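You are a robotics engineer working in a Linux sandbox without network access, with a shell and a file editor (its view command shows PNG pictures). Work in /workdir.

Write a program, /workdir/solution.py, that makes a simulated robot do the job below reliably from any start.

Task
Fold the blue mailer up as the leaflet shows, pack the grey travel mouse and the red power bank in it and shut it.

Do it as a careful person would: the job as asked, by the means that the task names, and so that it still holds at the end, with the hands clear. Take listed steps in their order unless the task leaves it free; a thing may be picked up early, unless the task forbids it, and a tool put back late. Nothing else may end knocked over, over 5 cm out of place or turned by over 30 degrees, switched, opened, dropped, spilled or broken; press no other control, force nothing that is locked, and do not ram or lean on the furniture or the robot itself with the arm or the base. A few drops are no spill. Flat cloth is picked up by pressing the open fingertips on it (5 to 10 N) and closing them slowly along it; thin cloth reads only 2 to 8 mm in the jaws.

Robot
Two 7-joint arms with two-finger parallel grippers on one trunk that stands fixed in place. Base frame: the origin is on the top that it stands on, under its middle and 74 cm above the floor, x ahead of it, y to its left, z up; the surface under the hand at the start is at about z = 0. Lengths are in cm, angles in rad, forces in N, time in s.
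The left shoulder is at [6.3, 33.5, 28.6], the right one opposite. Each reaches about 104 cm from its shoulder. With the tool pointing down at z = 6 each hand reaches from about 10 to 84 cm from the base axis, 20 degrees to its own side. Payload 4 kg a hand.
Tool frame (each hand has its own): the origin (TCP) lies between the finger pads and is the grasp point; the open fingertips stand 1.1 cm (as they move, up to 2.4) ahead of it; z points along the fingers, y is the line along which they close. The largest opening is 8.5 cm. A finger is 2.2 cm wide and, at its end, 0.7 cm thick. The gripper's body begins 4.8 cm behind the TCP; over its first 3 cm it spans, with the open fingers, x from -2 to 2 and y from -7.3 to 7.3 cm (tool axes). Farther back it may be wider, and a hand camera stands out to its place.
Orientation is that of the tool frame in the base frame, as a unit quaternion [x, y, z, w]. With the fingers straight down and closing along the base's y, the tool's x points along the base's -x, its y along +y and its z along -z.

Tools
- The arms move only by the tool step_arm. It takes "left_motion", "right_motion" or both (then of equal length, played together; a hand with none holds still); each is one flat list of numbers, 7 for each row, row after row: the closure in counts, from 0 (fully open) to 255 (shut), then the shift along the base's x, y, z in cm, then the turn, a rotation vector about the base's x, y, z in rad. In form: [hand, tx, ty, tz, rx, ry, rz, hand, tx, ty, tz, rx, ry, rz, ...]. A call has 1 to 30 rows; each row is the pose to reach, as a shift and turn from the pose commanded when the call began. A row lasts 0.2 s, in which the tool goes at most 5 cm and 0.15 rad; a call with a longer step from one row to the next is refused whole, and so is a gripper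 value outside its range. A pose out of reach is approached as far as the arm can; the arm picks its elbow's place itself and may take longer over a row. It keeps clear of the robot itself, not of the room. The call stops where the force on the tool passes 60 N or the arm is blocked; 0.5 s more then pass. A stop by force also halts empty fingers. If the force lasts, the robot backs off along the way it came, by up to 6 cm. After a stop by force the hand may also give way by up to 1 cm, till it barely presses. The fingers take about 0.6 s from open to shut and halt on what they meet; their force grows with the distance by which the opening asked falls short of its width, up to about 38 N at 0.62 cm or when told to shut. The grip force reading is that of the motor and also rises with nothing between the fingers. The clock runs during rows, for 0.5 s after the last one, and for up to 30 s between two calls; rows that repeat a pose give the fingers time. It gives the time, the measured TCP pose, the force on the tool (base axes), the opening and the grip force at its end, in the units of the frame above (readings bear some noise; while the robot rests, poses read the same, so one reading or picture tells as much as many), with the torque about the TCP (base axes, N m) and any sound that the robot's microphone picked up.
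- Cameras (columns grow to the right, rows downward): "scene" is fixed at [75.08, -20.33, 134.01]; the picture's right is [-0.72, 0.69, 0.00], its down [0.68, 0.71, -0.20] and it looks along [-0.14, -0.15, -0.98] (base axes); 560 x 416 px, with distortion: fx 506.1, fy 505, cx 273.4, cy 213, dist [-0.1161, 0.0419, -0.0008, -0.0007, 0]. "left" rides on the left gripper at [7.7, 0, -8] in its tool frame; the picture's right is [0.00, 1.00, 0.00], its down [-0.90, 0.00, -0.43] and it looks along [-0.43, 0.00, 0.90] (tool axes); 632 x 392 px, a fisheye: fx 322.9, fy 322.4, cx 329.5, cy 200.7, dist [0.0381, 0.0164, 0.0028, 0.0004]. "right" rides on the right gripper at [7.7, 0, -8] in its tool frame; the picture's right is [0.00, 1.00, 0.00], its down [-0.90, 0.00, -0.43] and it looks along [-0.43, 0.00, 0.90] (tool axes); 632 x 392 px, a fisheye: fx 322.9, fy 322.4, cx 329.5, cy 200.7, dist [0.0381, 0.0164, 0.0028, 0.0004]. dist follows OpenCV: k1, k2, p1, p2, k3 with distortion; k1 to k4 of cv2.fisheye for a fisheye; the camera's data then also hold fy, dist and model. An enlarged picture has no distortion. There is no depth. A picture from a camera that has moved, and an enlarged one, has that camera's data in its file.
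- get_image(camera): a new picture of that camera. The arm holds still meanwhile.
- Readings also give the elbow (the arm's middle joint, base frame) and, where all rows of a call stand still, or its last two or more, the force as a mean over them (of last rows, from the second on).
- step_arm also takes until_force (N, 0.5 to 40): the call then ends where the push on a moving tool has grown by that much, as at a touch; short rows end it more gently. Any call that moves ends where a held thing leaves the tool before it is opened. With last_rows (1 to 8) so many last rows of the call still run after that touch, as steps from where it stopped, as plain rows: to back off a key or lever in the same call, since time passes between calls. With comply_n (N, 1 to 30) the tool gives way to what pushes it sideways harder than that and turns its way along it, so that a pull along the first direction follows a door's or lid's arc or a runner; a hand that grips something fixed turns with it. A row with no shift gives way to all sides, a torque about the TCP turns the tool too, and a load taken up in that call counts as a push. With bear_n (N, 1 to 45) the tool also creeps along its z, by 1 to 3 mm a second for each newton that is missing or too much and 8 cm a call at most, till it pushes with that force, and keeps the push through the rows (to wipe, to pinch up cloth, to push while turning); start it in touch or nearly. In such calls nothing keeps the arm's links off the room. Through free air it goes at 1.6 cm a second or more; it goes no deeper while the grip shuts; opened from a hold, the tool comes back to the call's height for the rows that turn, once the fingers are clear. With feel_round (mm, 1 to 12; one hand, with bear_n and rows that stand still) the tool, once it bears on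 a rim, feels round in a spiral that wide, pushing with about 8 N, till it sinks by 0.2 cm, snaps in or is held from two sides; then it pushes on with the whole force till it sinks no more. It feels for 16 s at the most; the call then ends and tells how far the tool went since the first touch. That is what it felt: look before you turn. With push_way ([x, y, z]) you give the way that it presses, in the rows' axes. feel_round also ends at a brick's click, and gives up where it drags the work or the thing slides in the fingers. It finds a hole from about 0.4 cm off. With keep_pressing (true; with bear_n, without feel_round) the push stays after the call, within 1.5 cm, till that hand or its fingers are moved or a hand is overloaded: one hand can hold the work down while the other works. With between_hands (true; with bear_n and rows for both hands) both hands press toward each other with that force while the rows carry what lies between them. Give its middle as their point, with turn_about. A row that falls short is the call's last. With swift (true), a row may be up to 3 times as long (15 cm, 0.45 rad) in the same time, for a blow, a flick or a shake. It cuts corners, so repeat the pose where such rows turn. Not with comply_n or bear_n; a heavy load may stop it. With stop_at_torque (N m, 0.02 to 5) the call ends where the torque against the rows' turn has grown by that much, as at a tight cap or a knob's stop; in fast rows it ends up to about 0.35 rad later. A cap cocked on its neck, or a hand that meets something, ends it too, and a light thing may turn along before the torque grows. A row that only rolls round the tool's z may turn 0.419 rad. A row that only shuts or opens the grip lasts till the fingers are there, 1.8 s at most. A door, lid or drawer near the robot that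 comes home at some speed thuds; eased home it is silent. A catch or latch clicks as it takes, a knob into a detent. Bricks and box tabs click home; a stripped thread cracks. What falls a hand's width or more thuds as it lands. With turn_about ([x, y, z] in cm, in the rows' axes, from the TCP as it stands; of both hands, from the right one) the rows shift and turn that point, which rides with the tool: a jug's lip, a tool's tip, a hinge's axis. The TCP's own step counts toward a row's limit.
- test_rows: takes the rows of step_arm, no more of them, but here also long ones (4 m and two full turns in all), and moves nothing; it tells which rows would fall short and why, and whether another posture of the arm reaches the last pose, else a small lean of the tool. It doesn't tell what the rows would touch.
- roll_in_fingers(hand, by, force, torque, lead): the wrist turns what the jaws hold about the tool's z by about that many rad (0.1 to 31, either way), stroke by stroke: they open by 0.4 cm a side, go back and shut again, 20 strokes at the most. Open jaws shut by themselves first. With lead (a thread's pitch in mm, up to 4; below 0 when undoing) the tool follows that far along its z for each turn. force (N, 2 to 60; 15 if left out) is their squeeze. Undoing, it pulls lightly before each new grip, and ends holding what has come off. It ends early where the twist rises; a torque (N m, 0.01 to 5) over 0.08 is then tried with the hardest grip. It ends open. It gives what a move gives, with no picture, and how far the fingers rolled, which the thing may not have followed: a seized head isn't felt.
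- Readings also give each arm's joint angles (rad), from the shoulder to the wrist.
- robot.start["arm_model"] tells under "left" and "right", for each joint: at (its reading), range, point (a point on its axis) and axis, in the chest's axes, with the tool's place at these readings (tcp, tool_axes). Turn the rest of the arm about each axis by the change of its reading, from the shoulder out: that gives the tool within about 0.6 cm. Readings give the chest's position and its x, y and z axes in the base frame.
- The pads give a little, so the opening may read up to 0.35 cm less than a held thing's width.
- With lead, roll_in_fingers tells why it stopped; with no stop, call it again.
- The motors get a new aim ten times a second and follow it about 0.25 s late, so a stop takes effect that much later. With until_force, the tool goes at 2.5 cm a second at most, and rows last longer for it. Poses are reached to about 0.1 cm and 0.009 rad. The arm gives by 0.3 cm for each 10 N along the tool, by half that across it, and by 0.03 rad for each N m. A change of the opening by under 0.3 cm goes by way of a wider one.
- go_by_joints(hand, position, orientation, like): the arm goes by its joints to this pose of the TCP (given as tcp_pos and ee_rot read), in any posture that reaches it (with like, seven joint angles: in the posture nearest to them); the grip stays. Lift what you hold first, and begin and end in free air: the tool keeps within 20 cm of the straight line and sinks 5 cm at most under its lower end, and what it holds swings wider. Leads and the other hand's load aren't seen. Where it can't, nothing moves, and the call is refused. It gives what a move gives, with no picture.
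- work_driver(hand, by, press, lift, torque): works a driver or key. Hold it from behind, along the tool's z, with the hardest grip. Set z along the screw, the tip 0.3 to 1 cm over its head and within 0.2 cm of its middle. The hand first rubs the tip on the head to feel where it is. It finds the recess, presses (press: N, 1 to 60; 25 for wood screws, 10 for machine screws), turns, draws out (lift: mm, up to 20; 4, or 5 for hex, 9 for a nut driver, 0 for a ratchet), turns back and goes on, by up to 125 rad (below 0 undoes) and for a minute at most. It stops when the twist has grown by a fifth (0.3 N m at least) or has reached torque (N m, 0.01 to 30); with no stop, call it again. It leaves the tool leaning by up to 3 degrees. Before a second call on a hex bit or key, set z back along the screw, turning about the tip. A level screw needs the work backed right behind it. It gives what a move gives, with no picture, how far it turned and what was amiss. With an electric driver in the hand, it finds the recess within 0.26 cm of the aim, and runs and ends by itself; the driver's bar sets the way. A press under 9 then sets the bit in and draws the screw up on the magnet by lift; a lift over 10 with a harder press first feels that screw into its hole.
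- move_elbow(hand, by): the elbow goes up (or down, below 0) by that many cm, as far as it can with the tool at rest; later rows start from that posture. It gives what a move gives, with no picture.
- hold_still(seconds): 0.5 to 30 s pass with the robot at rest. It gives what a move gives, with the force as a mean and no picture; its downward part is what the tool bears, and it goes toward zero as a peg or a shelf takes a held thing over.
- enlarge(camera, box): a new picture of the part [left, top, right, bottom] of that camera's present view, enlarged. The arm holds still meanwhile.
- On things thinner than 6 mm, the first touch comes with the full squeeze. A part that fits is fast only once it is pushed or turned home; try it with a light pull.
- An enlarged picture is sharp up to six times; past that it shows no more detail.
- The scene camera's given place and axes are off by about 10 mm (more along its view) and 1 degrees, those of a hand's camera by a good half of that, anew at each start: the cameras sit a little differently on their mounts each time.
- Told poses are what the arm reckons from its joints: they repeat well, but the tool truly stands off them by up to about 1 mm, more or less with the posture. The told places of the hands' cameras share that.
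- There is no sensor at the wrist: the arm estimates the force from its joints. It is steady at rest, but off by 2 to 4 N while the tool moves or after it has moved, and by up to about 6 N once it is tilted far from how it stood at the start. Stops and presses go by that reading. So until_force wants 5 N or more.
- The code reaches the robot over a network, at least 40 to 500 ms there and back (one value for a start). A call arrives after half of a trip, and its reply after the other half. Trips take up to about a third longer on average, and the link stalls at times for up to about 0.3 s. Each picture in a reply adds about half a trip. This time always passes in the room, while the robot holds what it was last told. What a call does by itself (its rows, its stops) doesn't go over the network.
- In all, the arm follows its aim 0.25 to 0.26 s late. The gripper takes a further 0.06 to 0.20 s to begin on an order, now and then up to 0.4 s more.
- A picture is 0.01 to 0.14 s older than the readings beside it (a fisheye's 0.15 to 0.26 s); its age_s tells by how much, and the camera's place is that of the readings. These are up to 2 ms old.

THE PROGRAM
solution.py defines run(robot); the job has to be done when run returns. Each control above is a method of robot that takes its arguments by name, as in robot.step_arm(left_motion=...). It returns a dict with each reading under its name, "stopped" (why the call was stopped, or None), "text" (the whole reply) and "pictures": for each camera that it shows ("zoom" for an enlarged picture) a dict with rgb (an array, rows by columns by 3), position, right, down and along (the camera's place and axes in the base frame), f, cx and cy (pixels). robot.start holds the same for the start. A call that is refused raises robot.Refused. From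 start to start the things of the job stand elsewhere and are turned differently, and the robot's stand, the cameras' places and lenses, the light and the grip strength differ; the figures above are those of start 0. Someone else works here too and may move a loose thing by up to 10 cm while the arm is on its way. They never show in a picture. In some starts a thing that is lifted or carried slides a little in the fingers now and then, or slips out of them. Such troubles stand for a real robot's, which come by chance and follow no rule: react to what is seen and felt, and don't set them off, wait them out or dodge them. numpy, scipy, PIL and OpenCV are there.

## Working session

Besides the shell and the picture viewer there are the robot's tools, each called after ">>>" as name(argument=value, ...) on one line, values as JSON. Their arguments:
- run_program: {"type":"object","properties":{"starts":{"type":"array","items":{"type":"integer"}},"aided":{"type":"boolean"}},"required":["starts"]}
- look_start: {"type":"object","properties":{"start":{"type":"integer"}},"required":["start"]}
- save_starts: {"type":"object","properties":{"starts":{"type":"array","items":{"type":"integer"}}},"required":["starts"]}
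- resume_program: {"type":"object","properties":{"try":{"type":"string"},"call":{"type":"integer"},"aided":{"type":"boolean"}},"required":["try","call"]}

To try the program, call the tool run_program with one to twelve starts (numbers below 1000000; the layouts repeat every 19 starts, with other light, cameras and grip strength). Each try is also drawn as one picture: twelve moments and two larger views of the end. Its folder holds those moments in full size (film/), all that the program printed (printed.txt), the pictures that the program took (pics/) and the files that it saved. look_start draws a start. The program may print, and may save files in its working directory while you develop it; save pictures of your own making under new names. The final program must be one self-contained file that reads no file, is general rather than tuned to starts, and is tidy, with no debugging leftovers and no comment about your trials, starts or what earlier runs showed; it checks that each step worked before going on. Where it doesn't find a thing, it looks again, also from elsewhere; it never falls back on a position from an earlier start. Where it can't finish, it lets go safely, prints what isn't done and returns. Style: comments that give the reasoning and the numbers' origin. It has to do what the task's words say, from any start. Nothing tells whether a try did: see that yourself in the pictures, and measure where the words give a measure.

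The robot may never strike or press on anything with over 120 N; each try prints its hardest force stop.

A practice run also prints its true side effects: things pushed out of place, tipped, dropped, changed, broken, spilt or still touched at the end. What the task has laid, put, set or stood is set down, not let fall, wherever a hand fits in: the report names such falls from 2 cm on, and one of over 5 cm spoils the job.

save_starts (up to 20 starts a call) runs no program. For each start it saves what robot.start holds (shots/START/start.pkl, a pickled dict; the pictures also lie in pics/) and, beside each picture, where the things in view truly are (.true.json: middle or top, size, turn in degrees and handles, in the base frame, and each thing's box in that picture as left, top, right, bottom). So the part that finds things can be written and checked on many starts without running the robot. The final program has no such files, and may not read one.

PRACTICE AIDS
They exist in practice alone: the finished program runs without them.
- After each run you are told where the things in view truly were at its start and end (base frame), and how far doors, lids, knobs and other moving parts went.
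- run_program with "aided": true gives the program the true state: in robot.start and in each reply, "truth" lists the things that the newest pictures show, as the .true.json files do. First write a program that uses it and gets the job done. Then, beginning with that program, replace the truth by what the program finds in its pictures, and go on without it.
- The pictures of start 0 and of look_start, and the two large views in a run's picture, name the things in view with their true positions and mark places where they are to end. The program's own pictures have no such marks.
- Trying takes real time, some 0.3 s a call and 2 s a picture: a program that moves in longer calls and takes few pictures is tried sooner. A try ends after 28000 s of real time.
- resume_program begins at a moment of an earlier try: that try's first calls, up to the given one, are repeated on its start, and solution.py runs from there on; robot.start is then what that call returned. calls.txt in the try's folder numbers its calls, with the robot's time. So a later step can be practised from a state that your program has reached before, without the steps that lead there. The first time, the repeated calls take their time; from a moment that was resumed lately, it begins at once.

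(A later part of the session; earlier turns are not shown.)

>>> run_program(starts=[0,2,4,7,9,12,15,17], aided=true)

```text
start 0: the program ran to its end; ended at 622 s after 344 calls; force stops 0; side effects: none; picture: runs/057_start0/film.png
truly, at the start (base frame, cm): blue mailer middle [61.6, -34.9, 0.2], turned 115.0 degrees; grey travel mouse middle [66.7, -63.7, 1.1], turned -40.0 degrees; blue mailer inside top [61.3, -35.0, 0.3], turned 115.0 degrees; red power bank middle [27.6, -35.8, 0.9], turned -127.0 degrees; blue mailer left lid wing middle [50.0, -52.5, 0.2], turned to 0.0 degrees (shut 90.0, open 0.0); blue mailer lid middle [45.4, -42.5, 0.2], turned to -0.0 degrees (shut 90.0, open 0.0); blue mailer left back ear middle [58.7, -49.6, 0.2], turned to 0.0 degrees (shut 90.0, open 0.0); blue mailer tuck flap middle [37.7, -46.1, 0.2], turned to -0.0 degrees (shut 90.0, open 0.0); leaflet middle [28.4, -65.4, 13.3], turned 138.0 degrees; blue mailer back wall middle [53.4, -38.7, 0.2], turned to -0.0 degrees (shut 90.0, open 0.0); blue mailer left outer wall middle [67.2, -46.6, 0.2], turned to -0.0 degrees (shut 90.0, open 0.0); blue mailer right lid wing middle [40.7, -32.5, 0.2], turned to 0.0 degrees (shut 90.0, open 0.0); blue mailer left wall top middle [68.6, -49.8, 0.2], turned to 0.0 degrees (shut 90.0, open 0.0); blue mailer left inner wall middle [70.1, -52.9, 0.2], turned to 0.0 degrees (shut 90.0, open 0.0); blue mailer right back ear middle [48.4, -27.7, 0.2], turned to 0.0 degrees (shut 90.0, open 0.0); blue mailer right inner wall middle [53.2, -16.8, 0.2], turned to 0.0 degrees (shut 90.0, open 0.0)
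truly, at the end (base frame, cm): blue mailer middle [44.9, -22.5, 0.2], turned 97.0 degrees; grey travel mouse middle [45.8, -27.5, 1.4], turned 98.0 degrees; blue mailer inside top [44.5, -22.6, 0.3], turned 97.0 degrees; red power bank middle [23.2, -39.0, 0.9], turned -129.0 degrees; blue mailer right lid wing middle [40.4, -14.4, 12.3], turned to 91.4 degrees (shut 90.0, open 0.0); blue mailer left lid wing middle [42.5, -31.5, 12.3], turned to 91.6 degrees (shut 90.0, open 0.0); blue mailer tuck flap middle [41.4, -23.0, 19.6], turned to 54.3 degrees (shut 90.0, open 0.0); blue mailer right wall top middle [43.8, -13.1, 6.5], turned to 83.4 degrees (shut 90.0, open 0.0); blue mailer left wall top middle [46.0, -32.0, 6.5], turned to 83.0 degrees (shut 90.0, open 0.0); blue mailer right outer wall middle [43.7, -12.7, 3.3], turned to 89.6 degrees (shut 90.0, open 0.0); blue mailer right front ear middle [47.2, -12.7, 3.3], turned to 89.5 degrees (shut 90.0, open 0.0); blue mailer right inner wall middle [43.8, -13.5, 3.4], turned to 95.9 degrees (shut 90.0, open 0.0); blue mailer left outer wall middle [46.1, -32.3, 3.3], turned to 89.6 degrees (shut 90.0, open 0.0); blue mailer lid middle [39.1, -23.2, 12.2], turned to -1.1 degrees (shut 90.0, open 0.0); blue mailer left inner wall middle [46.0, -31.6, 3.4], turned to 96.3 degrees (shut 90.0, open 0.0); leaflet middle [28.4, -65.4, 13.3], turned 138.0 degrees
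truly, parts that move: blue mailer left lid wing turns from 90 (shut) to 0 (open) degrees: 0 at the start, -0.1 to 172 on the way, 91.6 at the end; blue mailer lid turns from 90 (shut) to 0 (open) degrees: -0 at the start, -2 to 8 on the way, -1.1 at the end; blue mailer left back ear turns from 90 (shut) to 0 (open) degrees: 0 at the start, -14.5 to 164.2 on the way, 89.5 at the end; blue mailer tuck flap turns from 90 (shut) to 0 (open) degrees: -0 at the start, -0 to 108.8 on the way, 54.3 at the end; blue mailer back wall turns from 90 (shut) to 0 (open) degrees: -0 at the start, -0.3 to 144 on the way, 90.9 at the end; blue mailer left outer wall turns from 90 (shut) to 0 (open) degrees: -0 at the start, -0 to 90.4 on the way, 89.6 at the end; blue mailer right lid wing turns from 90 (shut) to 0 (open) degrees: 0 at the start, 0 to 172 on the way, 91.4 at the end; blue mailer left wall top turns from 90 (shut) to 0 (open) degrees: 0 at the start, -18.2 to 99 on the way, 83 at the end
Trouble while creasing the lid wing at the right hand: the mailer is not to be made out in the pictures.
Trouble while seeing the mailer: the mailer is not to be made out in the pictures.
Trouble while packing the grey travel mouse: the mailer is not to be made out in the pictures.
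Trouble while seeing the mailer: the mailer is not to be made out in the pictures.
Not done: seeing the mailer, and the steps after it.

start 2: the program ran to its end; ended at 407 s after 186 calls; force stops 0; side effects: none; picture: runs/057_start2/film.png
truly, at the start (base frame, cm): blue mailer middle [58.8, -30.5, 0.2], turned 165.0 degrees; grey travel mouse middle [57.6, -68.4, 1.1], turned -164.0 degrees; blue mailer inside top [58.7, -30.9, 0.3], turned 165.0 degrees; red power bank middle [29.9, -32.5, 0.9], turned 162.0 degrees; leaflet middle [31.4, -67.6, 13.3], turned 138.0 degrees; blue mailer tuck flap middle [51.9, -56.1, 0.2], turned to -0.0 degrees (shut 90.0, open 0.0); blue mailer lid middle [54.1, -47.9, 0.2], turned to -0.0 degrees (shut 90.0, open 0.0); blue mailer right lid wing middle [43.5, -45.1, 0.2], turned to 0.0 degrees (shut 90.0, open 0.0); blue mailer right front ear middle [49.4, -18.8, 0.2], turned to -0.0 degrees (shut 90.0, open 0.0); blue mailer left lid wing middle [64.8, -50.8, 0.2], turned to 0.0 degrees (shut 90.0, open 0.0); blue mailer right inner wall middle [39.5, -25.4, 0.2], turned to 0.0 degrees (shut 90.0, open 0.0); blue mailer back wall middle [56.4, -39.3, 0.2], turned to -0.0 degrees (shut 90.0, open 0.0); blue mailer right wall top middle [42.9, -26.2, 0.2], turned to 0.0 degrees (shut 90.0, open 0.0); dishcloth middle [15.9, 5.5, 1.6], its own corners [[14.9, -0.6, 0.2], [6.7, 1.9, 0.1], [20.9, 16.9, 0.1], [30.6, 0.1, 0.1]], 33% lying open; blue mailer right back ear middle [44.8, -36.0, 0.2], turned to 0.0 degrees (shut 90.0, open 0.0); blue mailer right outer wall middle [46.2, -27.2, 0.2], turned to -0.0 degrees (shut 90.0, open 0.0)
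truly, at the end (base frame, cm): blue mailer middle [49.6, -24.7, 0.2], turned 90.0 degrees; grey travel mouse middle [57.6, -68.4, 1.1], turned -164.0 degrees; blue mailer inside top [49.2, -24.7, 0.3], turned 90.0 degrees; blue mailer right front ear middle [55.3, -14.4, 4.1], turned to 73.1 degrees (shut 90.0, open 0.0); blue mailer left front ear middle [55.2, -34.8, 4.1], turned to 77.0 degrees (shut 90.0, open 0.0); blue mailer left inner wall middle [49.6, -44.6, 0.2], turned to -0.1 degrees (shut 90.0, open 0.0); blue mailer right inner wall middle [49.6, -4.8, 0.2], turned to 0.0 degrees (shut 90.0, open 0.0); blue mailer left wall top middle [49.6, -41.2, 0.2], turned to -0.2 degrees (shut 90.0, open 0.0); blue mailer right wall top middle [49.6, -8.2, 0.2], turned to -0.1 degrees (shut 90.0, open 0.0); blue mailer left back ear middle [42.1, -34.5, 3.8], turned to 82.8 degrees (shut 90.0, open 0.0); blue mailer right back ear middle [42.1, -14.6, 3.8], turned to 77.5 degrees (shut 90.0, open 0.0); blue mailer left outer wall middle [49.6, -37.7, 0.2], turned to 0.2 degrees (shut 90.0, open 0.0); blue mailer right outer wall middle [49.6, -11.7, 0.2], turned to 0.1 degrees (shut 90.0, open 0.0); blue mailer left lid wing middle [32.7, -35.7, 5.3], turned to -0.3 degrees (shut 90.0, open 0.0); blue mailer right lid wing middle [32.7, -13.6, 5.3], turned to 0.0 degrees (shut 90.0, open 0.0); blue mailer front wall middle [57.4, -24.7, 2.6], turned to 53.0 degrees (shut 90.0, open 0.0)
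truly, parts that move: blue mailer tuck flap turns from 90 (shut) to 0 (open) degrees: -0 at the start, -0 to 0.1 on the way, 0 at the end; blue mailer lid turns from 90 (shut) to 0 (open) degrees: -0 at the start, -0.7 to 7.8 on the way, -0.4 at the end; blue mailer right lid wing turns from 90 (shut) to 0 (open) degrees: 0 at the start, 0 to 0 on the way, 0 at the end; blue mailer right front ear turns from 90 (shut) to 0 (open) degrees: -0 at the start, -30.3 to 150.7 on the way, 73.1 at the end; blue mailer left lid wing turns from 90 (shut) to 0 (open) degrees: 0 at the start, -1.6 to 0.1 on the way, -0.3 at the end; blue mailer right inner wall turns from 90 (shut) to 0 (open) degrees: 0 at the start, 0 to 0.6 on the way, 0 at the end; blue mailer back wall turns from 90 (shut) to 0 (open) degrees: -0 at the start, -0.4 to 145.9 on the way, 25.5 at the end; blue mailer right wall top turns from 90 (shut) to 0 (open) degrees: 0 at the start, -0.1 to 1.2 on the way, -0.1 at the end
Trouble while folding the back wall: out of reach, approached as far as the arm can: row 1 (row 1: joint 4 at its end (1 is at the shoulder).
The left hand could not back off: out of reach, approached as far as the arm can: row 1 (row 1: joint 4 at its end (1 is at the shoulder).
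Not done: folding the back wall, and the steps after it.

start 4: the program ran to its end; ended at 519 s after 225 calls; force stops 0; side effects: none; picture: runs/057_start4/film.png
truly, at the start (base frame, cm): blue mailer middle [60.9, -37.9, 0.2], turned 125.0 degrees; grey travel mouse middle [59.9, -64.7, 1.1], turned 98.0 degrees; blue mailer inside top [60.5, -38.2, 0.3], turned 125.0 degrees; red power bank middle [33.5, -30.1, 0.9], turned -106.0 degrees; leaflet middle [30.4, -68.0, 13.3], turned 132.0 degrees; blue mailer tuck flap middle [39.2, -53.1, 0.2], turned to -0.0 degrees (shut 90.0, open 0.0); blue mailer lid middle [46.2, -48.2, 0.2], turned to -0.0 degrees (shut 90.0, open 0.0); blue mailer left lid wing middle [52.4, -57.3, 0.2], turned to 0.0 degrees (shut 90.0, open 0.0); blue mailer right lid wing middle [39.8, -39.2, 0.2], turned to 0.0 degrees (shut 90.0, open 0.0); blue mailer back wall middle [53.4, -43.1, 0.2], turned to -0.0 degrees (shut 90.0, open 0.0); blue mailer left back ear middle [60.5, -53.0, 0.2], turned to 0.0 degrees (shut 90.0, open 0.0); blue mailer right back ear middle [46.6, -33.1, 0.2], turned to 0.0 degrees (shut 90.0, open 0.0); dishcloth middle [15.9, 5.5, 1.6], its own corners [[14.9, -0.6, 0.2], [6.7, 1.9, 0.1], [20.9, 16.9, 0.1], [30.6, 0.1, 0.1]], 33% lying open; blue mailer right inner wall middle [49.5, -21.6, 0.2], turned to 0.0 degrees (shut 90.0, open 0.0); blue mailer left outer wall middle [68.3, -48.6, 0.2], turned to -0.0 degrees (shut 90.0, open 0.0); blue mailer left wall top middle [70.3, -51.5, 0.2], turned to 0.0 degrees (shut 90.0, open 0.0)
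truly, at the end (base frame, cm): blue mailer middle [46.0, -21.7, 0.2], turned 95.0 degrees; grey travel mouse middle [59.9, -64.7, 1.1], turned 98.0 degrees; blue mailer inside top [45.6, -21.7, 0.3], turned 95.0 degrees; red power bank middle [33.5, -30.1, 0.9], turned -106.0 degrees; blue mailer left lid wing middle [37.9, -33.4, 11.8], turned to -1.5 degrees (shut 90.0, open 0.0); blue mailer left inner wall middle [46.8, -31.2, 7.1], turned to 67.0 degrees (shut 90.0, open 0.0); blue mailer left wall top middle [47.1, -34.3, 6.1], turned to 37.9 degrees (shut 90.0, open 0.0); blue mailer tuck flap middle [34.8, -22.6, 20.0], turned to 0.3 degrees (shut 90.0, open 0.0); blue mailer right lid wing middle [36.1, -11.5, 11.9], turned to 0.0 degrees (shut 90.0, open 0.0); blue mailer lid middle [37.0, -22.4, 11.8], turned to -1.2 degrees (shut 90.0, open 0.0); blue mailer left front ear middle [51.1, -30.9, 3.8], turned to 86.5 degrees (shut 90.0, open 0.0); blue mailer left back ear middle [42.8, -31.7, 3.7], turned to 85.2 degrees (shut 90.0, open 0.0); blue mailer left outer wall middle [47.0, -32.9, 3.0], turned to 62.6 degrees (shut 90.0, open 0.0); blue mailer right front ear middle [49.5, -11.4, 3.8], turned to 79.5 degrees (shut 90.0, open 0.0); blue mailer right back ear middle [41.0, -12.2, 3.7], turned to 81.9 degrees (shut 90.0, open 0.0); blue mailer back wall middle [39.4, -22.2, 3.2], turned to 75.7 degrees (shut 90.0, open 0.0)
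truly, parts that move: blue mailer tuck flap turns from 90 (shut) to 0 (open) degrees: -0 at the start, -0 to 0.3 on the way, 0.3 at the end; blue mailer lid turns from 90 (shut) to 0 (open) degrees: -0 at the start, -1.3 to 8 on the way, -1.2 at the end; blue mailer left lid wing turns from 90 (shut) to 0 (open) degrees: 0 at the start, -4.4 to 0.1 on the way, -1.5 at the end; blue mailer right lid wing turns from 90 (shut) to 0 (open) degrees: 0 at the start, 0 to 0 on the way, 0 at the end; blue mailer back wall turns from 90 (shut) to 0 (open) degrees: -0 at the start, -0.3 to 144.6 on the way, 75.7 at the end; blue mailer left back ear turns from 90 (shut) to 0 (open) degrees: 0 at the start, -15.5 to 165.6 on the way, 85.2 at the end; blue mailer right back ear turns from 90 (shut) to 0 (open) degrees: 0 at the start, -15.7 to 162.9 on the way, 81.9 at the end; blue mailer right inner wall turns from 90 (shut) to 0 (open) degrees: 0 at the start, 0 to 6.3 on the way, 1.2 at the end
Trouble while rolling the inner wall at the right hand: the inner wall jammed.
Trouble while rolling the inner wall at the right hand: the inner wall jammed.
Trouble while turning the mailer to the arms: out of reach, approached as far as the arm can: row 1 (row 1: joint 4 at its end (1 is at the shoulder).
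The left hand could not back off: out of reach, approached as far as the arm can: row 1 (row 1: joint 4 at its end (1 is at the shoulder).
Trouble while rolling the inner wall at the right hand: the inner wall jammed.
Not done: seeing the mailer, and the steps after it.

start 7: the program ran to its end; ended at 337 s after 158 calls; force stops 0; side effects: none; picture: runs/057_start7/film.png
truly, at the start (base frame, cm): blue mailer middle [57.3, -35.4, 0.2], turned 106.0 degrees; grey travel mouse middle [59.1, -65.5, 1.1], turned 164.0 degrees; blue mailer inside top [57.0, -35.5, 0.3], turned 106.0 degrees; red power bank middle [27.9, -25.2, 0.9], turned 38.0 degrees; leaflet middle [26.6, -62.5, 13.3], turned 131.0 degrees; blue mailer right inner wall middle [51.9, -16.3, 0.2], turned to 0.0 degrees (shut 90.0, open 0.0); blue mailer left lid wing middle [43.1, -51.0, 0.2], turned to 0.0 degrees (shut 90.0, open 0.0); blue mailer left back ear middle [52.1, -49.5, 0.2], turned to 0.0 degrees (shut 90.0, open 0.0); blue mailer right wall top middle [52.8, -19.6, 0.2], turned to 0.0 degrees (shut 90.0, open 0.0); blue mailer left inner wall middle [62.8, -54.6, 0.2], turned to 0.0 degrees (shut 90.0, open 0.0); blue mailer left wall top middle [61.9, -51.3, 0.2], turned to 0.0 degrees (shut 90.0, open 0.0); blue mailer right outer wall middle [53.8, -22.9, 0.2], turned to -0.0 degrees (shut 90.0, open 0.0); blue mailer right front ear middle [62.6, -21.3, 0.2], turned to -0.0 degrees (shut 90.0, open 0.0); blue mailer left outer wall middle [60.9, -47.9, 0.2], turned to -0.0 degrees (shut 90.0, open 0.0); blue mailer right back ear middle [45.4, -26.2, 0.2], turned to 0.0 degrees (shut 90.0, open 0.0); blue mailer lid middle [40.1, -40.3, 0.2],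 turned to -0.0 degrees (shut 90.0, open 0.0)
truly, at the end (base frame, cm): blue mailer middle [46.2, -22.0, 0.2], turned 95.0 degrees; grey travel mouse middle [59.1, -65.5, 1.1], turned 164.0 degrees; blue mailer inside top [45.8, -22.0, 0.3], turned 95.0 degrees; blue mailer left front ear middle [52.9, -31.0, 4.2], turned to 87.0 degrees (shut 90.0, open 0.0); blue mailer front wall middle [54.1, -21.3, 2.5], turned to 48.9 degrees (shut 90.0, open 0.0); blue mailer left outer wall middle [47.3, -34.9, 0.2], turned to 0.2 degrees (shut 90.0, open 0.0); blue mailer left back ear middle [41.8, -32.0, 4.1], turned to 87.0 degrees (shut 90.0, open 0.0); blue mailer left wall top middle [47.6, -38.4, 0.2], turned to 0.0 degrees (shut 90.0, open 0.0); blue mailer right inner wall middle [44.4, -2.1, 0.2], turned to 0.3 degrees (shut 90.0, open 0.0); blue mailer left inner wall middle [47.9, -41.8, 0.2], turned to 0.0 degrees (shut 90.0, open 0.0); blue mailer right front ear middle [51.2, -11.5, 4.1], turned to 79.9 degrees (shut 90.0, open 0.0); blue mailer right wall top middle [44.7, -5.5, 0.2], turned to 0.1 degrees (shut 90.0, open 0.0); blue mailer left lid wing middle [35.0, -34.0, 10.6], turned to -1.3 degrees (shut 90.0, open 0.0); blue mailer back wall middle [38.7, -22.6, 2.9], turned to 59.7 degrees (shut 90.0, open 0.0); blue mailer lid middle [34.2, -23.0, 10.5], turned to -0.5 degrees (shut 90.0, open 0.0); blue mailer right outer wall middle [45.0, -9.0, 0.2], turned to 0.4 degrees (shut 90.0, open 0.0)
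truly, parts that move: blue mailer right inner wall turns from 90 (shut) to 0 (open) degrees: 0 at the start, 0 to 1.4 on the way, 0.3 at the end; blue mailer left lid wing turns from 90 (shut) to 0 (open) degrees: 0 at the start, -2 to 0.1 on the way, -1.3 at the end; blue mailer left back ear turns from 90 (shut) to 0 (open) degrees: 0 at the start, -13.6 to 166.3 on the way, 87 at the end; blue mailer right wall top turns from 90 (shut) to 0 (open) degrees: 0 at the start, 0 to 5.3 on the way, 0.1 at the end; blue mailer left inner wall turns from 90 (shut) to 0 (open) degrees: 0 at the start, -0.1 to 0 on the way, 0 at the end; blue mailer left wall top turns from 90 (shut) to 0 (open) degrees: 0 at the start, 0 to 0.1 on the way, 0 at the end; blue mailer right outer wall turns from 90 (shut) to 0 (open) degrees: -0 at the start, -0.6 to 2.4 on the way, 0.4 at the end; blue mailer right front ear turns from 90 (shut) to 0 (open) degrees: -0 at the start, -24.9 to 158.4 on the way, 79.9 at the end
Trouble while folding the front wall: the right arm has no posture for the pose wanted.
Trouble while seeing the mailer: the right arm has no posture for the pose wanted.
Trouble while seeing the mailer: the right arm has no posture for the pose wanted.
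Trouble while raising the outer wall at the left hand: out of reach, approached as far as the arm can: row 1 (row 1: joint 6 at its end (1 is at the shoulder).
The right hand could not back off: out of reach, approached as far as the arm can: row 1 (row 1: joint 6 at its end (1 is at the shoulder).
Not done: seeing the mailer, and the steps after it.

start 9: the program ran to its end; ended at 669 s after 294 calls; force stops 0; side effects: none; picture: runs/057_start9/film.png
truly, at the start (base frame, cm): blue mailer middle [58.8, -30.5, 0.2], turned 125.0 degrees; grey travel mouse middle [61.4, -70.9, 1.1], turned -76.0 degrees; blue mailer inside top [58.5, -30.7, 0.3], turned 125.0 degrees; red power bank middle [30.2, -31.2, 0.9], turned 42.0 degrees; blue mailer right inner wall middle [47.3, -14.3, 0.2], turned to 0.0 degrees (shut 90.0, open 0.0); leaflet middle [24.4, -63.2, 13.3], turned 134.0 degrees; blue mailer tuck flap middle [37.3, -45.9, 0.2], turned to -0.0 degrees (shut 90.0, open 0.0); blue mailer right wall top middle [49.3, -17.1, 0.2], turned to 0.0 degrees (shut 90.0, open 0.0); dishcloth middle [15.9, 5.5, 1.6], its own corners [[14.9, -0.6, 0.2], [6.7, 1.9, 0.1], [20.9, 16.9, 0.1], [30.6, 0.1, 0.1]], 33% lying open; blue mailer lid middle [44.2, -40.9, 0.2], turned to -0.0 degrees (shut 90.0, open 0.0); blue mailer left lid wing middle [50.6, -49.9, 0.2], turned to 0.0 degrees (shut 90.0, open 0.0); blue mailer right outer wall middle [51.3, -19.9, 0.2], turned to -0.0 degrees (shut 90.0, open 0.0); blue mailer right front ear middle [59.1, -15.5, 0.2], turned to -0.0 degrees (shut 90.0, open 0.0); blue mailer right back ear middle [44.5, -25.8, 0.2], turned to 0.0 degrees (shut 90.0, open 0.0); blue mailer right lid wing middle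 [37.8, -32.0, 0.2], turned to 0.0 degrees (shut 90.0, open 0.0); blue mailer back wall middle [51.4, -35.8, 0.2], turned to -0.0 degrees (shut 90.0, open 0.0)
truly, at the end (base frame, cm): blue mailer middle [44.7, -21.6, 0.2], turned 97.0 degrees; grey travel mouse middle [61.4, -70.9, 1.1], turned -76.0 degrees; blue mailer inside top [44.3, -21.6, 0.3], turned 97.0 degrees; red power bank middle [30.1, -31.2, 0.9], turned 42.0 degrees; blue mailer right lid wing middle [40.1, -13.5, 12.3], turned to 92.6 degrees (shut 90.0, open 0.0); blue mailer left lid wing middle [42.2, -30.5, 12.3], turned to 94.0 degrees (shut 90.0, open 0.0); blue mailer tuck flap middle [41.0, -22.0, 19.5], turned to 55.2 degrees (shut 90.0, open 0.0); blue mailer right wall top middle [43.6, -12.1, 6.5], turned to 84.1 degrees (shut 90.0, open 0.0); blue mailer left wall top middle [45.9, -31.0, 6.5], turned to 86.5 degrees (shut 90.0, open 0.0); blue mailer right outer wall middle [43.5, -11.8, 3.3], turned to 89.6 degrees (shut 90.0, open 0.0); blue mailer left outer wall middle [45.9, -31.4, 3.3], turned to 89.6 degrees (shut 90.0, open 0.0); blue mailer right inner wall middle [43.6, -12.5, 3.4], turned to 95.2 degrees (shut 90.0, open 0.0); blue mailer left inner wall middle [45.8, -30.7, 3.4], turned to 92.8 degrees (shut 90.0, open 0.0); blue mailer lid middle [38.8, -22.3, 12.2], turned to -1.1 degrees (shut 90.0, open 0.0); leaflet middle [24.4, -63.2, 13.3], turned 134.0 degrees; blue mailer front wall middle [50.7, -20.9, 3.3], turned to 88.2 degrees (shut 90.0, open 0.0)
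truly, parts that move: blue mailer right inner wall turns from 90 (shut) to 0 (open) degrees: 0 at the start, 0 to 107.4 on the way, 95.2 at the end; blue mailer tuck flap turns from 90 (shut) to 0 (open) degrees: -0 at the start, -0.2 to 109.8 on the way, 55.2 at the end; blue mailer right wall top turns from 90 (shut) to 0 (open) degrees: 0 at the start, 0 to 98.1 on the way, 84.1 at the end; blue mailer lid turns from 90 (shut) to 0 (open) degrees: -0 at the start, -2.2 to 8.5 on the way, -1.1 at the end; blue mailer left lid wing turns from 90 (shut) to 0 (open) degrees: 0 at the start, 0 to 172 on the way, 94 at the end; blue mailer right outer wall turns from 90 (shut) to 0 (open) degrees: -0 at the start, -0.6 to 90.8 on the way, 89.6 at the end; blue mailer right front ear turns from 90 (shut) to 0 (open) degrees: -0 at the start, -27.9 to 160.2 on the way, 89.5 at the end; blue mailer right back ear turns from 90 (shut) to 0 (open) degrees: 0 at the start, -14.7 to 164.9 on the way, 89.5 at the end
Trouble while folding the back wall: stopped in row 9 (left hand): the held thing left the tool.
Trouble while creasing the lid wing at the right hand: the mailer is not to be made out in the pictures.
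Trouble while seeing the mailer: the mailer is not to be made out in the pictures.
Trouble while seeing the mailer: the mailer is not to be made out in the pictures.
Not done: seeing the mailer, and the steps after it.

start 12: the program ran to its end; ended at 427 s after 211 calls; force stops 0; side effects: none; picture: runs/057_start12/film.png
truly, at the start (base frame, cm): blue mailer middle [55.2, -37.3, 0.2], turned 103.0 degrees; grey travel mouse middle [64.8, -63.0, 1.1], turned 60.0 degrees; blue mailer inside top [54.8, -37.4, 0.3], turned 103.0 degrees; red power bank middle [30.6, -25.0, 0.9], turned -160.0 degrees; leaflet middle [30.4, -65.5, 13.3], turned 137.0 degrees; blue mailer left back ear middle [49.3, -51.1, 0.2], turned to 0.0 degrees (shut 90.0, open 0.0); blue mailer left lid wing middle [40.2, -52.2, 0.2], turned to 0.0 degrees (shut 90.0, open 0.0); blue mailer left inner wall middle [59.7, -56.7, 0.2], turned to -0.0 degrees (shut 90.0, open 0.0); blue mailer left wall top middle [59.0, -53.4, 0.2], turned to -0.0 degrees (shut 90.0, open 0.0); blue mailer left outer wall middle [58.2, -50.0, 0.2], turned to 0.0 degrees (shut 90.0, open 0.0); blue mailer back wall middle [46.4, -39.4, 0.2], turned to -0.0 degrees (shut 90.0, open 0.0); blue mailer lid middle [37.7, -41.4, 0.2], turned to -0.0 degrees (shut 90.0, open 0.0); blue mailer left front ear middle [66.6, -47.1, 0.2], turned to -0.0 degrees (shut 90.0, open 0.0); blue mailer tuck flap middle [29.4, -43.4, 0.2], turned to -0.0 degrees (shut 90.0, open 0.0); blue mailer right inner wall middle [50.7, -17.9, 0.2], turned to 0.0 degrees (shut 90.0, open 0.0); blue mailer right wall top middle [51.4, -21.3, 0.2], turned to 0.0 degrees (shut 90.0, open 0.0)
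truly, at the end (base frame, cm): blue mailer middle [41.9, -5.9, 0.2], turned 101.0 degrees; grey travel mouse middle [64.8, -63.0, 1.1], turned 60.0 degrees; blue mailer inside top [41.5, -6.0, 0.3], turned 101.0 degrees; red power bank middle [30.6, -25.0, 0.9], turned -160.0 degrees; blue mailer front wall middle [48.5, -4.6, 3.1], turned to 73.3 degrees (shut 90.0, open 0.0); blue mailer tuck flap middle [27.5, -8.8, 18.8], turned to 0.0 degrees (shut 90.0, open 0.0); blue mailer right front ear middle [44.1, 4.6, 3.8], turned to 81.0 degrees (shut 90.0, open 0.0); blue mailer lid middle [31.1, -8.1, 11.1], turned to -0.5 degrees (shut 90.0, open 0.0); blue mailer right lid wing middle [28.9, 2.7, 11.1], turned to -0.0 degrees (shut 90.0, open 0.0); blue mailer right back ear middle [35.2, 2.8, 4.0], turned to 82.7 degrees (shut 90.0, open 0.0); blue mailer left front ear middle [48.0, -14.7, 3.8], turned to 82.1 degrees (shut 90.0, open 0.0); blue mailer back wall middle [34.8, -7.4, 3.0], turned to 65.1 degrees (shut 90.0, open 0.0); blue mailer left lid wing middle [33.3, -18.9, 11.1], turned to 0.6 degrees (shut 90.0, open 0.0); blue mailer right outer wall middle [39.3, 6.7, 0.9], turned to 14.3 degrees (shut 90.0, open 0.0); blue mailer left back ear middle [39.1, -16.5, 4.0], turned to 82.4 degrees (shut 90.0, open 0.0); blue mailer left inner wall middle [45.5, -23.6, 5.8], turned to -1.9 degrees (shut 90.0, open 0.0)
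truly, parts that move: blue mailer left back ear turns from 90 (shut) to 0 (open) degrees: 0 at the start, -5.5 to 163.4 on the way, 82.4 at the end; blue mailer left lid wing turns from 90 (shut) to 0 (open) degrees: 0 at the start, 0 to 0.6 on the way, 0.6 at the end; blue mailer left inner wall turns from 90 (shut) to 0 (open) degrees: -0 at the start, -12.5 to 5.6 on the way, -1.9 at the end; blue mailer left wall top turns from 90 (shut) to 0 (open) degrees: -0 at the start, -30.3 to 6.2 on the way, -17 at the end; blue mailer left outer wall turns from 90 (shut) to 0 (open) degrees: 0 at the start, -0.2 to 90.2 on the way, 41.2 at the end; blue mailer back wall turns from 90 (shut) to 0 (open) degrees: -0 at the start, -0.5 to 139.7 on the way, 65.1 at the end; blue mailer lid turns from 90 (shut) to 0 (open) degrees: -0 at the start, -0.6 to 8.3 on the way, -0.5 at the end; blue mailer left front ear turns from 90 (shut) to 0 (open) degrees: -0 at the start, -30.6 to 156.4 on the way, 82.1 at the end
Trouble while folding the back wall: stopped in row 8 (left hand): the held thing left the tool.
Trouble while turning the mailer to the arms: the fingers missed the front wall.
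Not done: turning the mailer to the arms, and the steps after it.

start 15: the program ran to its end; ended at 688 s after 348 calls; force stops 0; side effects: none; picture: runs/057_start15/film.png
truly, at the start (base frame, cm): blue mailer middle [58.0, -35.0, 0.2], turned 142.0 degrees; grey travel mouse middle [59.5, -65.3, 1.1], turned 92.0 degrees; blue mailer inside top [57.7, -35.3, 0.3], turned 142.0 degrees; red power bank middle [31.9, -33.5, 0.9], turned -138.0 degrees; leaflet middle [27.9, -66.2, 13.3], turned 133.0 degrees; blue mailer tuck flap middle [41.9, -56.0, 0.2], turned to -0.0 degrees (shut 90.0, open 0.0); blue mailer left lid wing middle [55.8, -56.0, 0.2], turned to 0.0 degrees (shut 90.0, open 0.0); blue mailer lid middle [47.1, -49.2, 0.2], turned to -0.0 degrees (shut 90.0, open 0.0); blue mailer left back ear middle [62.2, -49.5, 0.2], turned to 0.0 degrees (shut 90.0, open 0.0); blue mailer back wall middle [52.5, -42.2, 0.2], turned to -0.0 degrees (shut 90.0, open 0.0); dishcloth middle [15.9, 5.5, 1.6], its own corners [[14.9, -0.6, 0.2], [6.7, 1.9, 0.1], [20.9, 16.9, 0.1], [30.6, 0.1, 0.1]], 33% lying open; blue mailer right lid wing middle [38.3, -42.6, 0.2], turned to 0.0 degrees (shut 90.0, open 0.0); blue mailer right inner wall middle [42.2, -22.9, 0.2], turned to 0.0 degrees (shut 90.0, open 0.0); blue mailer right wall top middle [44.9, -25.0, 0.2], turned to 0.0 degrees (shut 90.0, open 0.0); blue mailer right front ear middle [53.8, -20.5, 0.2], turned to -0.0 degrees (shut 90.0, open 0.0); blue mailer right back ear middle [42.9, -34.7, 0.2], turned to 0.0 degrees (shut 90.0, open 0.0)
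truly, at the end (base frame, cm): blue mailer middle [53.1, -22.9, 0.2], turned 96.0 degrees; grey travel mouse middle [53.8, -28.0, 1.4], turned 95.0 degrees; blue mailer inside top [52.7, -23.0, 0.3], turned 96.0 degrees; red power bank middle [52.9, -20.7, 1.2], turned -83.0 degrees; blue mailer right lid wing middle [48.5, -15.0, 12.3], turned to 97.5 degrees (shut 90.0, open 0.0); blue mailer left lid wing middle [50.5, -31.9, 12.3], turned to 92.2 degrees (shut 90.0, open 0.0); blue mailer right wall top middle [52.0, -13.5, 6.5], turned to 82.6 degrees (shut 90.0, open 0.0); blue mailer left wall top middle [54.2, -32.4, 6.5], turned to 81.7 degrees (shut 90.0, open 0.0); blue mailer tuck flap middle [49.4, -23.3, 19.6], turned to 55.1 degrees (shut 90.0, open 0.0); blue mailer right outer wall middle [52.0, -13.1, 3.3], turned to 89.6 degrees (shut 90.0, open 0.0); blue mailer right front ear middle [55.3, -13.1, 3.2], turned to 89.5 degrees (shut 90.0, open 0.0); blue mailer right inner wall middle [52.1, -13.8, 3.4], turned to 96.7 degrees (shut 90.0, open 0.0); blue mailer left outer wall middle [54.2, -32.7, 3.3], turned to 89.6 degrees (shut 90.0, open 0.0); blue mailer left front ear middle [57.4, -32.0, 3.2], turned to 89.5 degrees (shut 90.0, open 0.0); blue mailer left inner wall middle [54.1, -32.0, 3.5], turned to 97.5 degrees (shut 90.0, open 0.0); blue mailer lid middle [47.2, -23.6, 12.2], turned to -1.1 degrees (shut 90.0, open 0.0)
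truly, parts that move: blue mailer tuck flap turns from 90 (shut) to 0 (open) degrees: -0 at the start, -0 to 110.4 on the way, 55.1 at the end; blue mailer left lid wing turns from 90 (shut) to 0 (open) degrees: 0 at the start, -0.1 to 172 on the way, 92.2 at the end; blue mailer lid turns from 90 (shut) to 0 (open) degrees: -0 at the start, -3.2 to 7.9 on the way, -1.1 at the end; blue mailer left back ear turns from 90 (shut) to 0 (open) degrees: 0 at the start, -17.9 to 165 on the way, 89.5 at the end; blue mailer back wall turns from 90 (shut) to 0 (open) degrees: -0 at the start, -0.3 to 145.5 on the way, 90.3 at the end; blue mailer right lid wing turns from 90 (shut) to 0 (open) degrees: 0 at the start, -0.2 to 172 on the way, 97.5 at the end; blue mailer right inner wall turns from 90 (shut) to 0 (open) degrees: 0 at the start, 0 to 109.2 on the way, 96.7 at the end; blue mailer right wall top turns from 90 (shut) to 0 (open) degrees: 0 at the start, 0 to 98.2 on the way, 82.6 at the end
Trouble while packing the red power bank: the hand does not get at the red power bank.
Not done: turning the mailer to the arms, and the steps after it.

start 17: the program ran to its end; ended at 518 s after 247 calls; force stops 0; side effects: none; picture: runs/057_start17/film.png
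truly, at the start (base frame, cm): blue mailer middle [49.7, -31.3, 0.2], turned 147.0 degrees; grey travel mouse middle [61.4, -70.6, 1.1], turned 25.0 degrees; blue mailer inside top [49.4, -31.7, 0.3], turned 147.0 degrees; red power bank middle [27.0, -33.6, 0.9], turned 0.0 degrees; leaflet middle [36.2, -74.2, 13.3], turned 137.0 degrees; blue mailer right front ear middle [44.3, -17.3, 0.2], turned to -0.0 degrees (shut 90.0, open 0.0); blue mailer left lid wing middle [49.2, -52.5, 0.2], turned to 0.0 degrees (shut 90.0, open 0.0); blue mailer front wall middle [54.6, -23.8, 0.2], turned to 0.0 degrees (shut 90.0, open 0.0); blue mailer tuck flap middle [35.3, -53.6, 0.2], turned to -0.0 degrees (shut 90.0, open 0.0); blue mailer lid middle [39.9, -46.4, 0.2], turned to -0.0 degrees (shut 90.0, open 0.0); blue mailer left back ear middle [55.0, -45.4, 0.2], turned to 0.0 degrees (shut 90.0, open 0.0); blue mailer right outer wall middle [38.7, -24.3, 0.2], turned to -0.0 degrees (shut 90.0, open 0.0); blue mailer right wall top middle [35.8, -22.4, 0.2], turned to 0.0 degrees (shut 90.0, open 0.0); blue mailer right inner wall middle [32.9, -20.6, 0.2], turned to 0.0 degrees (shut 90.0, open 0.0); blue mailer back wall middle [44.8, -39.0, 0.2], turned to -0.0 degrees (shut 90.0, open 0.0); blue mailer left front ear middle [64.7, -30.4, 0.2], turned to -0.0 degrees (shut 90.0, open 0.0)
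truly, at the end (base frame, cm): blue mailer middle [42.8, -4.8, 0.2], turned 98.0 degrees; grey travel mouse middle [61.4, -70.6, 1.1], turned 25.0 degrees; blue mailer inside top [42.4, -4.9, 0.3], turned 98.0 degrees; red power bank middle [27.0, -33.6, 0.9], turned 0.0 degrees; blue mailer tuck flap middle [30.7, -6.6, 19.7], turned to 0.2 degrees (shut 90.0, open 0.0); blue mailer lid middle [33.3, -6.2, 11.6], turned to -1.0 degrees (shut 90.0, open 0.0); blue mailer right lid wing middle [31.7, 4.7, 11.7], turned to 0.0 degrees (shut 90.0, open 0.0); blue mailer front wall middle [49.6, -3.8, 3.1], turned to 71.9 degrees (shut 90.0, open 0.0); blue mailer right front ear middle [45.7, 5.6, 3.8], turned to 82.3 degrees (shut 90.0, open 0.0); blue mailer right back ear middle [37.2, 4.2, 3.8], turned to 85.8 degrees (shut 90.0, open 0.0); blue mailer left lid wing middle [35.0, -17.1, 11.7], turned to 1.1 degrees (shut 90.0, open 0.0); blue mailer right inner wall middle [40.2, 13.0, 6.1], turned to 0.9 degrees (shut 90.0, open 0.0); blue mailer back wall middle [36.0, -5.8, 3.2], turned to 72.7 degrees (shut 90.0, open 0.0); blue mailer right wall top middle [40.6, 10.3, 4.0], turned to 0.8 degrees (shut 90.0, open 0.0); blue mailer left front ear middle [48.6, -13.9, 3.8], turned to 81.4 degrees (shut 90.0, open 0.0); blue mailer right outer wall middle [41.0, 7.5, 2.0], turned to 35.2 degrees (shut 90.0, open 0.0)
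truly, parts that move: blue mailer right front ear turns from 90 (shut) to 0 (open) degrees: -0 at the start, -26.1 to 163.1 on the way, 82.3 at the end; blue mailer left lid wing turns from 90 (shut) to 0 (open) degrees: 0 at the start, 0 to 1.1 on the way, 1.1 at the end; blue mailer front wall turns from 90 (shut) to 0 (open) degrees: 0 at the start, 0 to 146.6 on the way, 71.9 at the end; blue mailer tuck flap turns from 90 (shut) to 0 (open) degrees: -0 at the start, -0 to 0.3 on the way, 0.2 at the end; blue mailer lid turns from 90 (shut) to 0 (open) degrees: -0 at the start, -1 to 7.9 on the way, -1 at the end; blue mailer left back ear turns from 90 (shut) to 0 (open) degrees: 0 at the start, -14.7 to 163.2 on the way, 83.4 at the end; blue mailer right outer wall turns from 90 (shut) to 0 (open) degrees: -0 at the start, -0.1 to 91.4 on the way, 35.2 at the end; blue mailer right wall top turns from 90 (shut) to 0 (open) degrees: 0 at the start, 0 to 6.7 on the way, 0.8 at the end
Not done: turning the mailer to the arms, and the steps after it.
```

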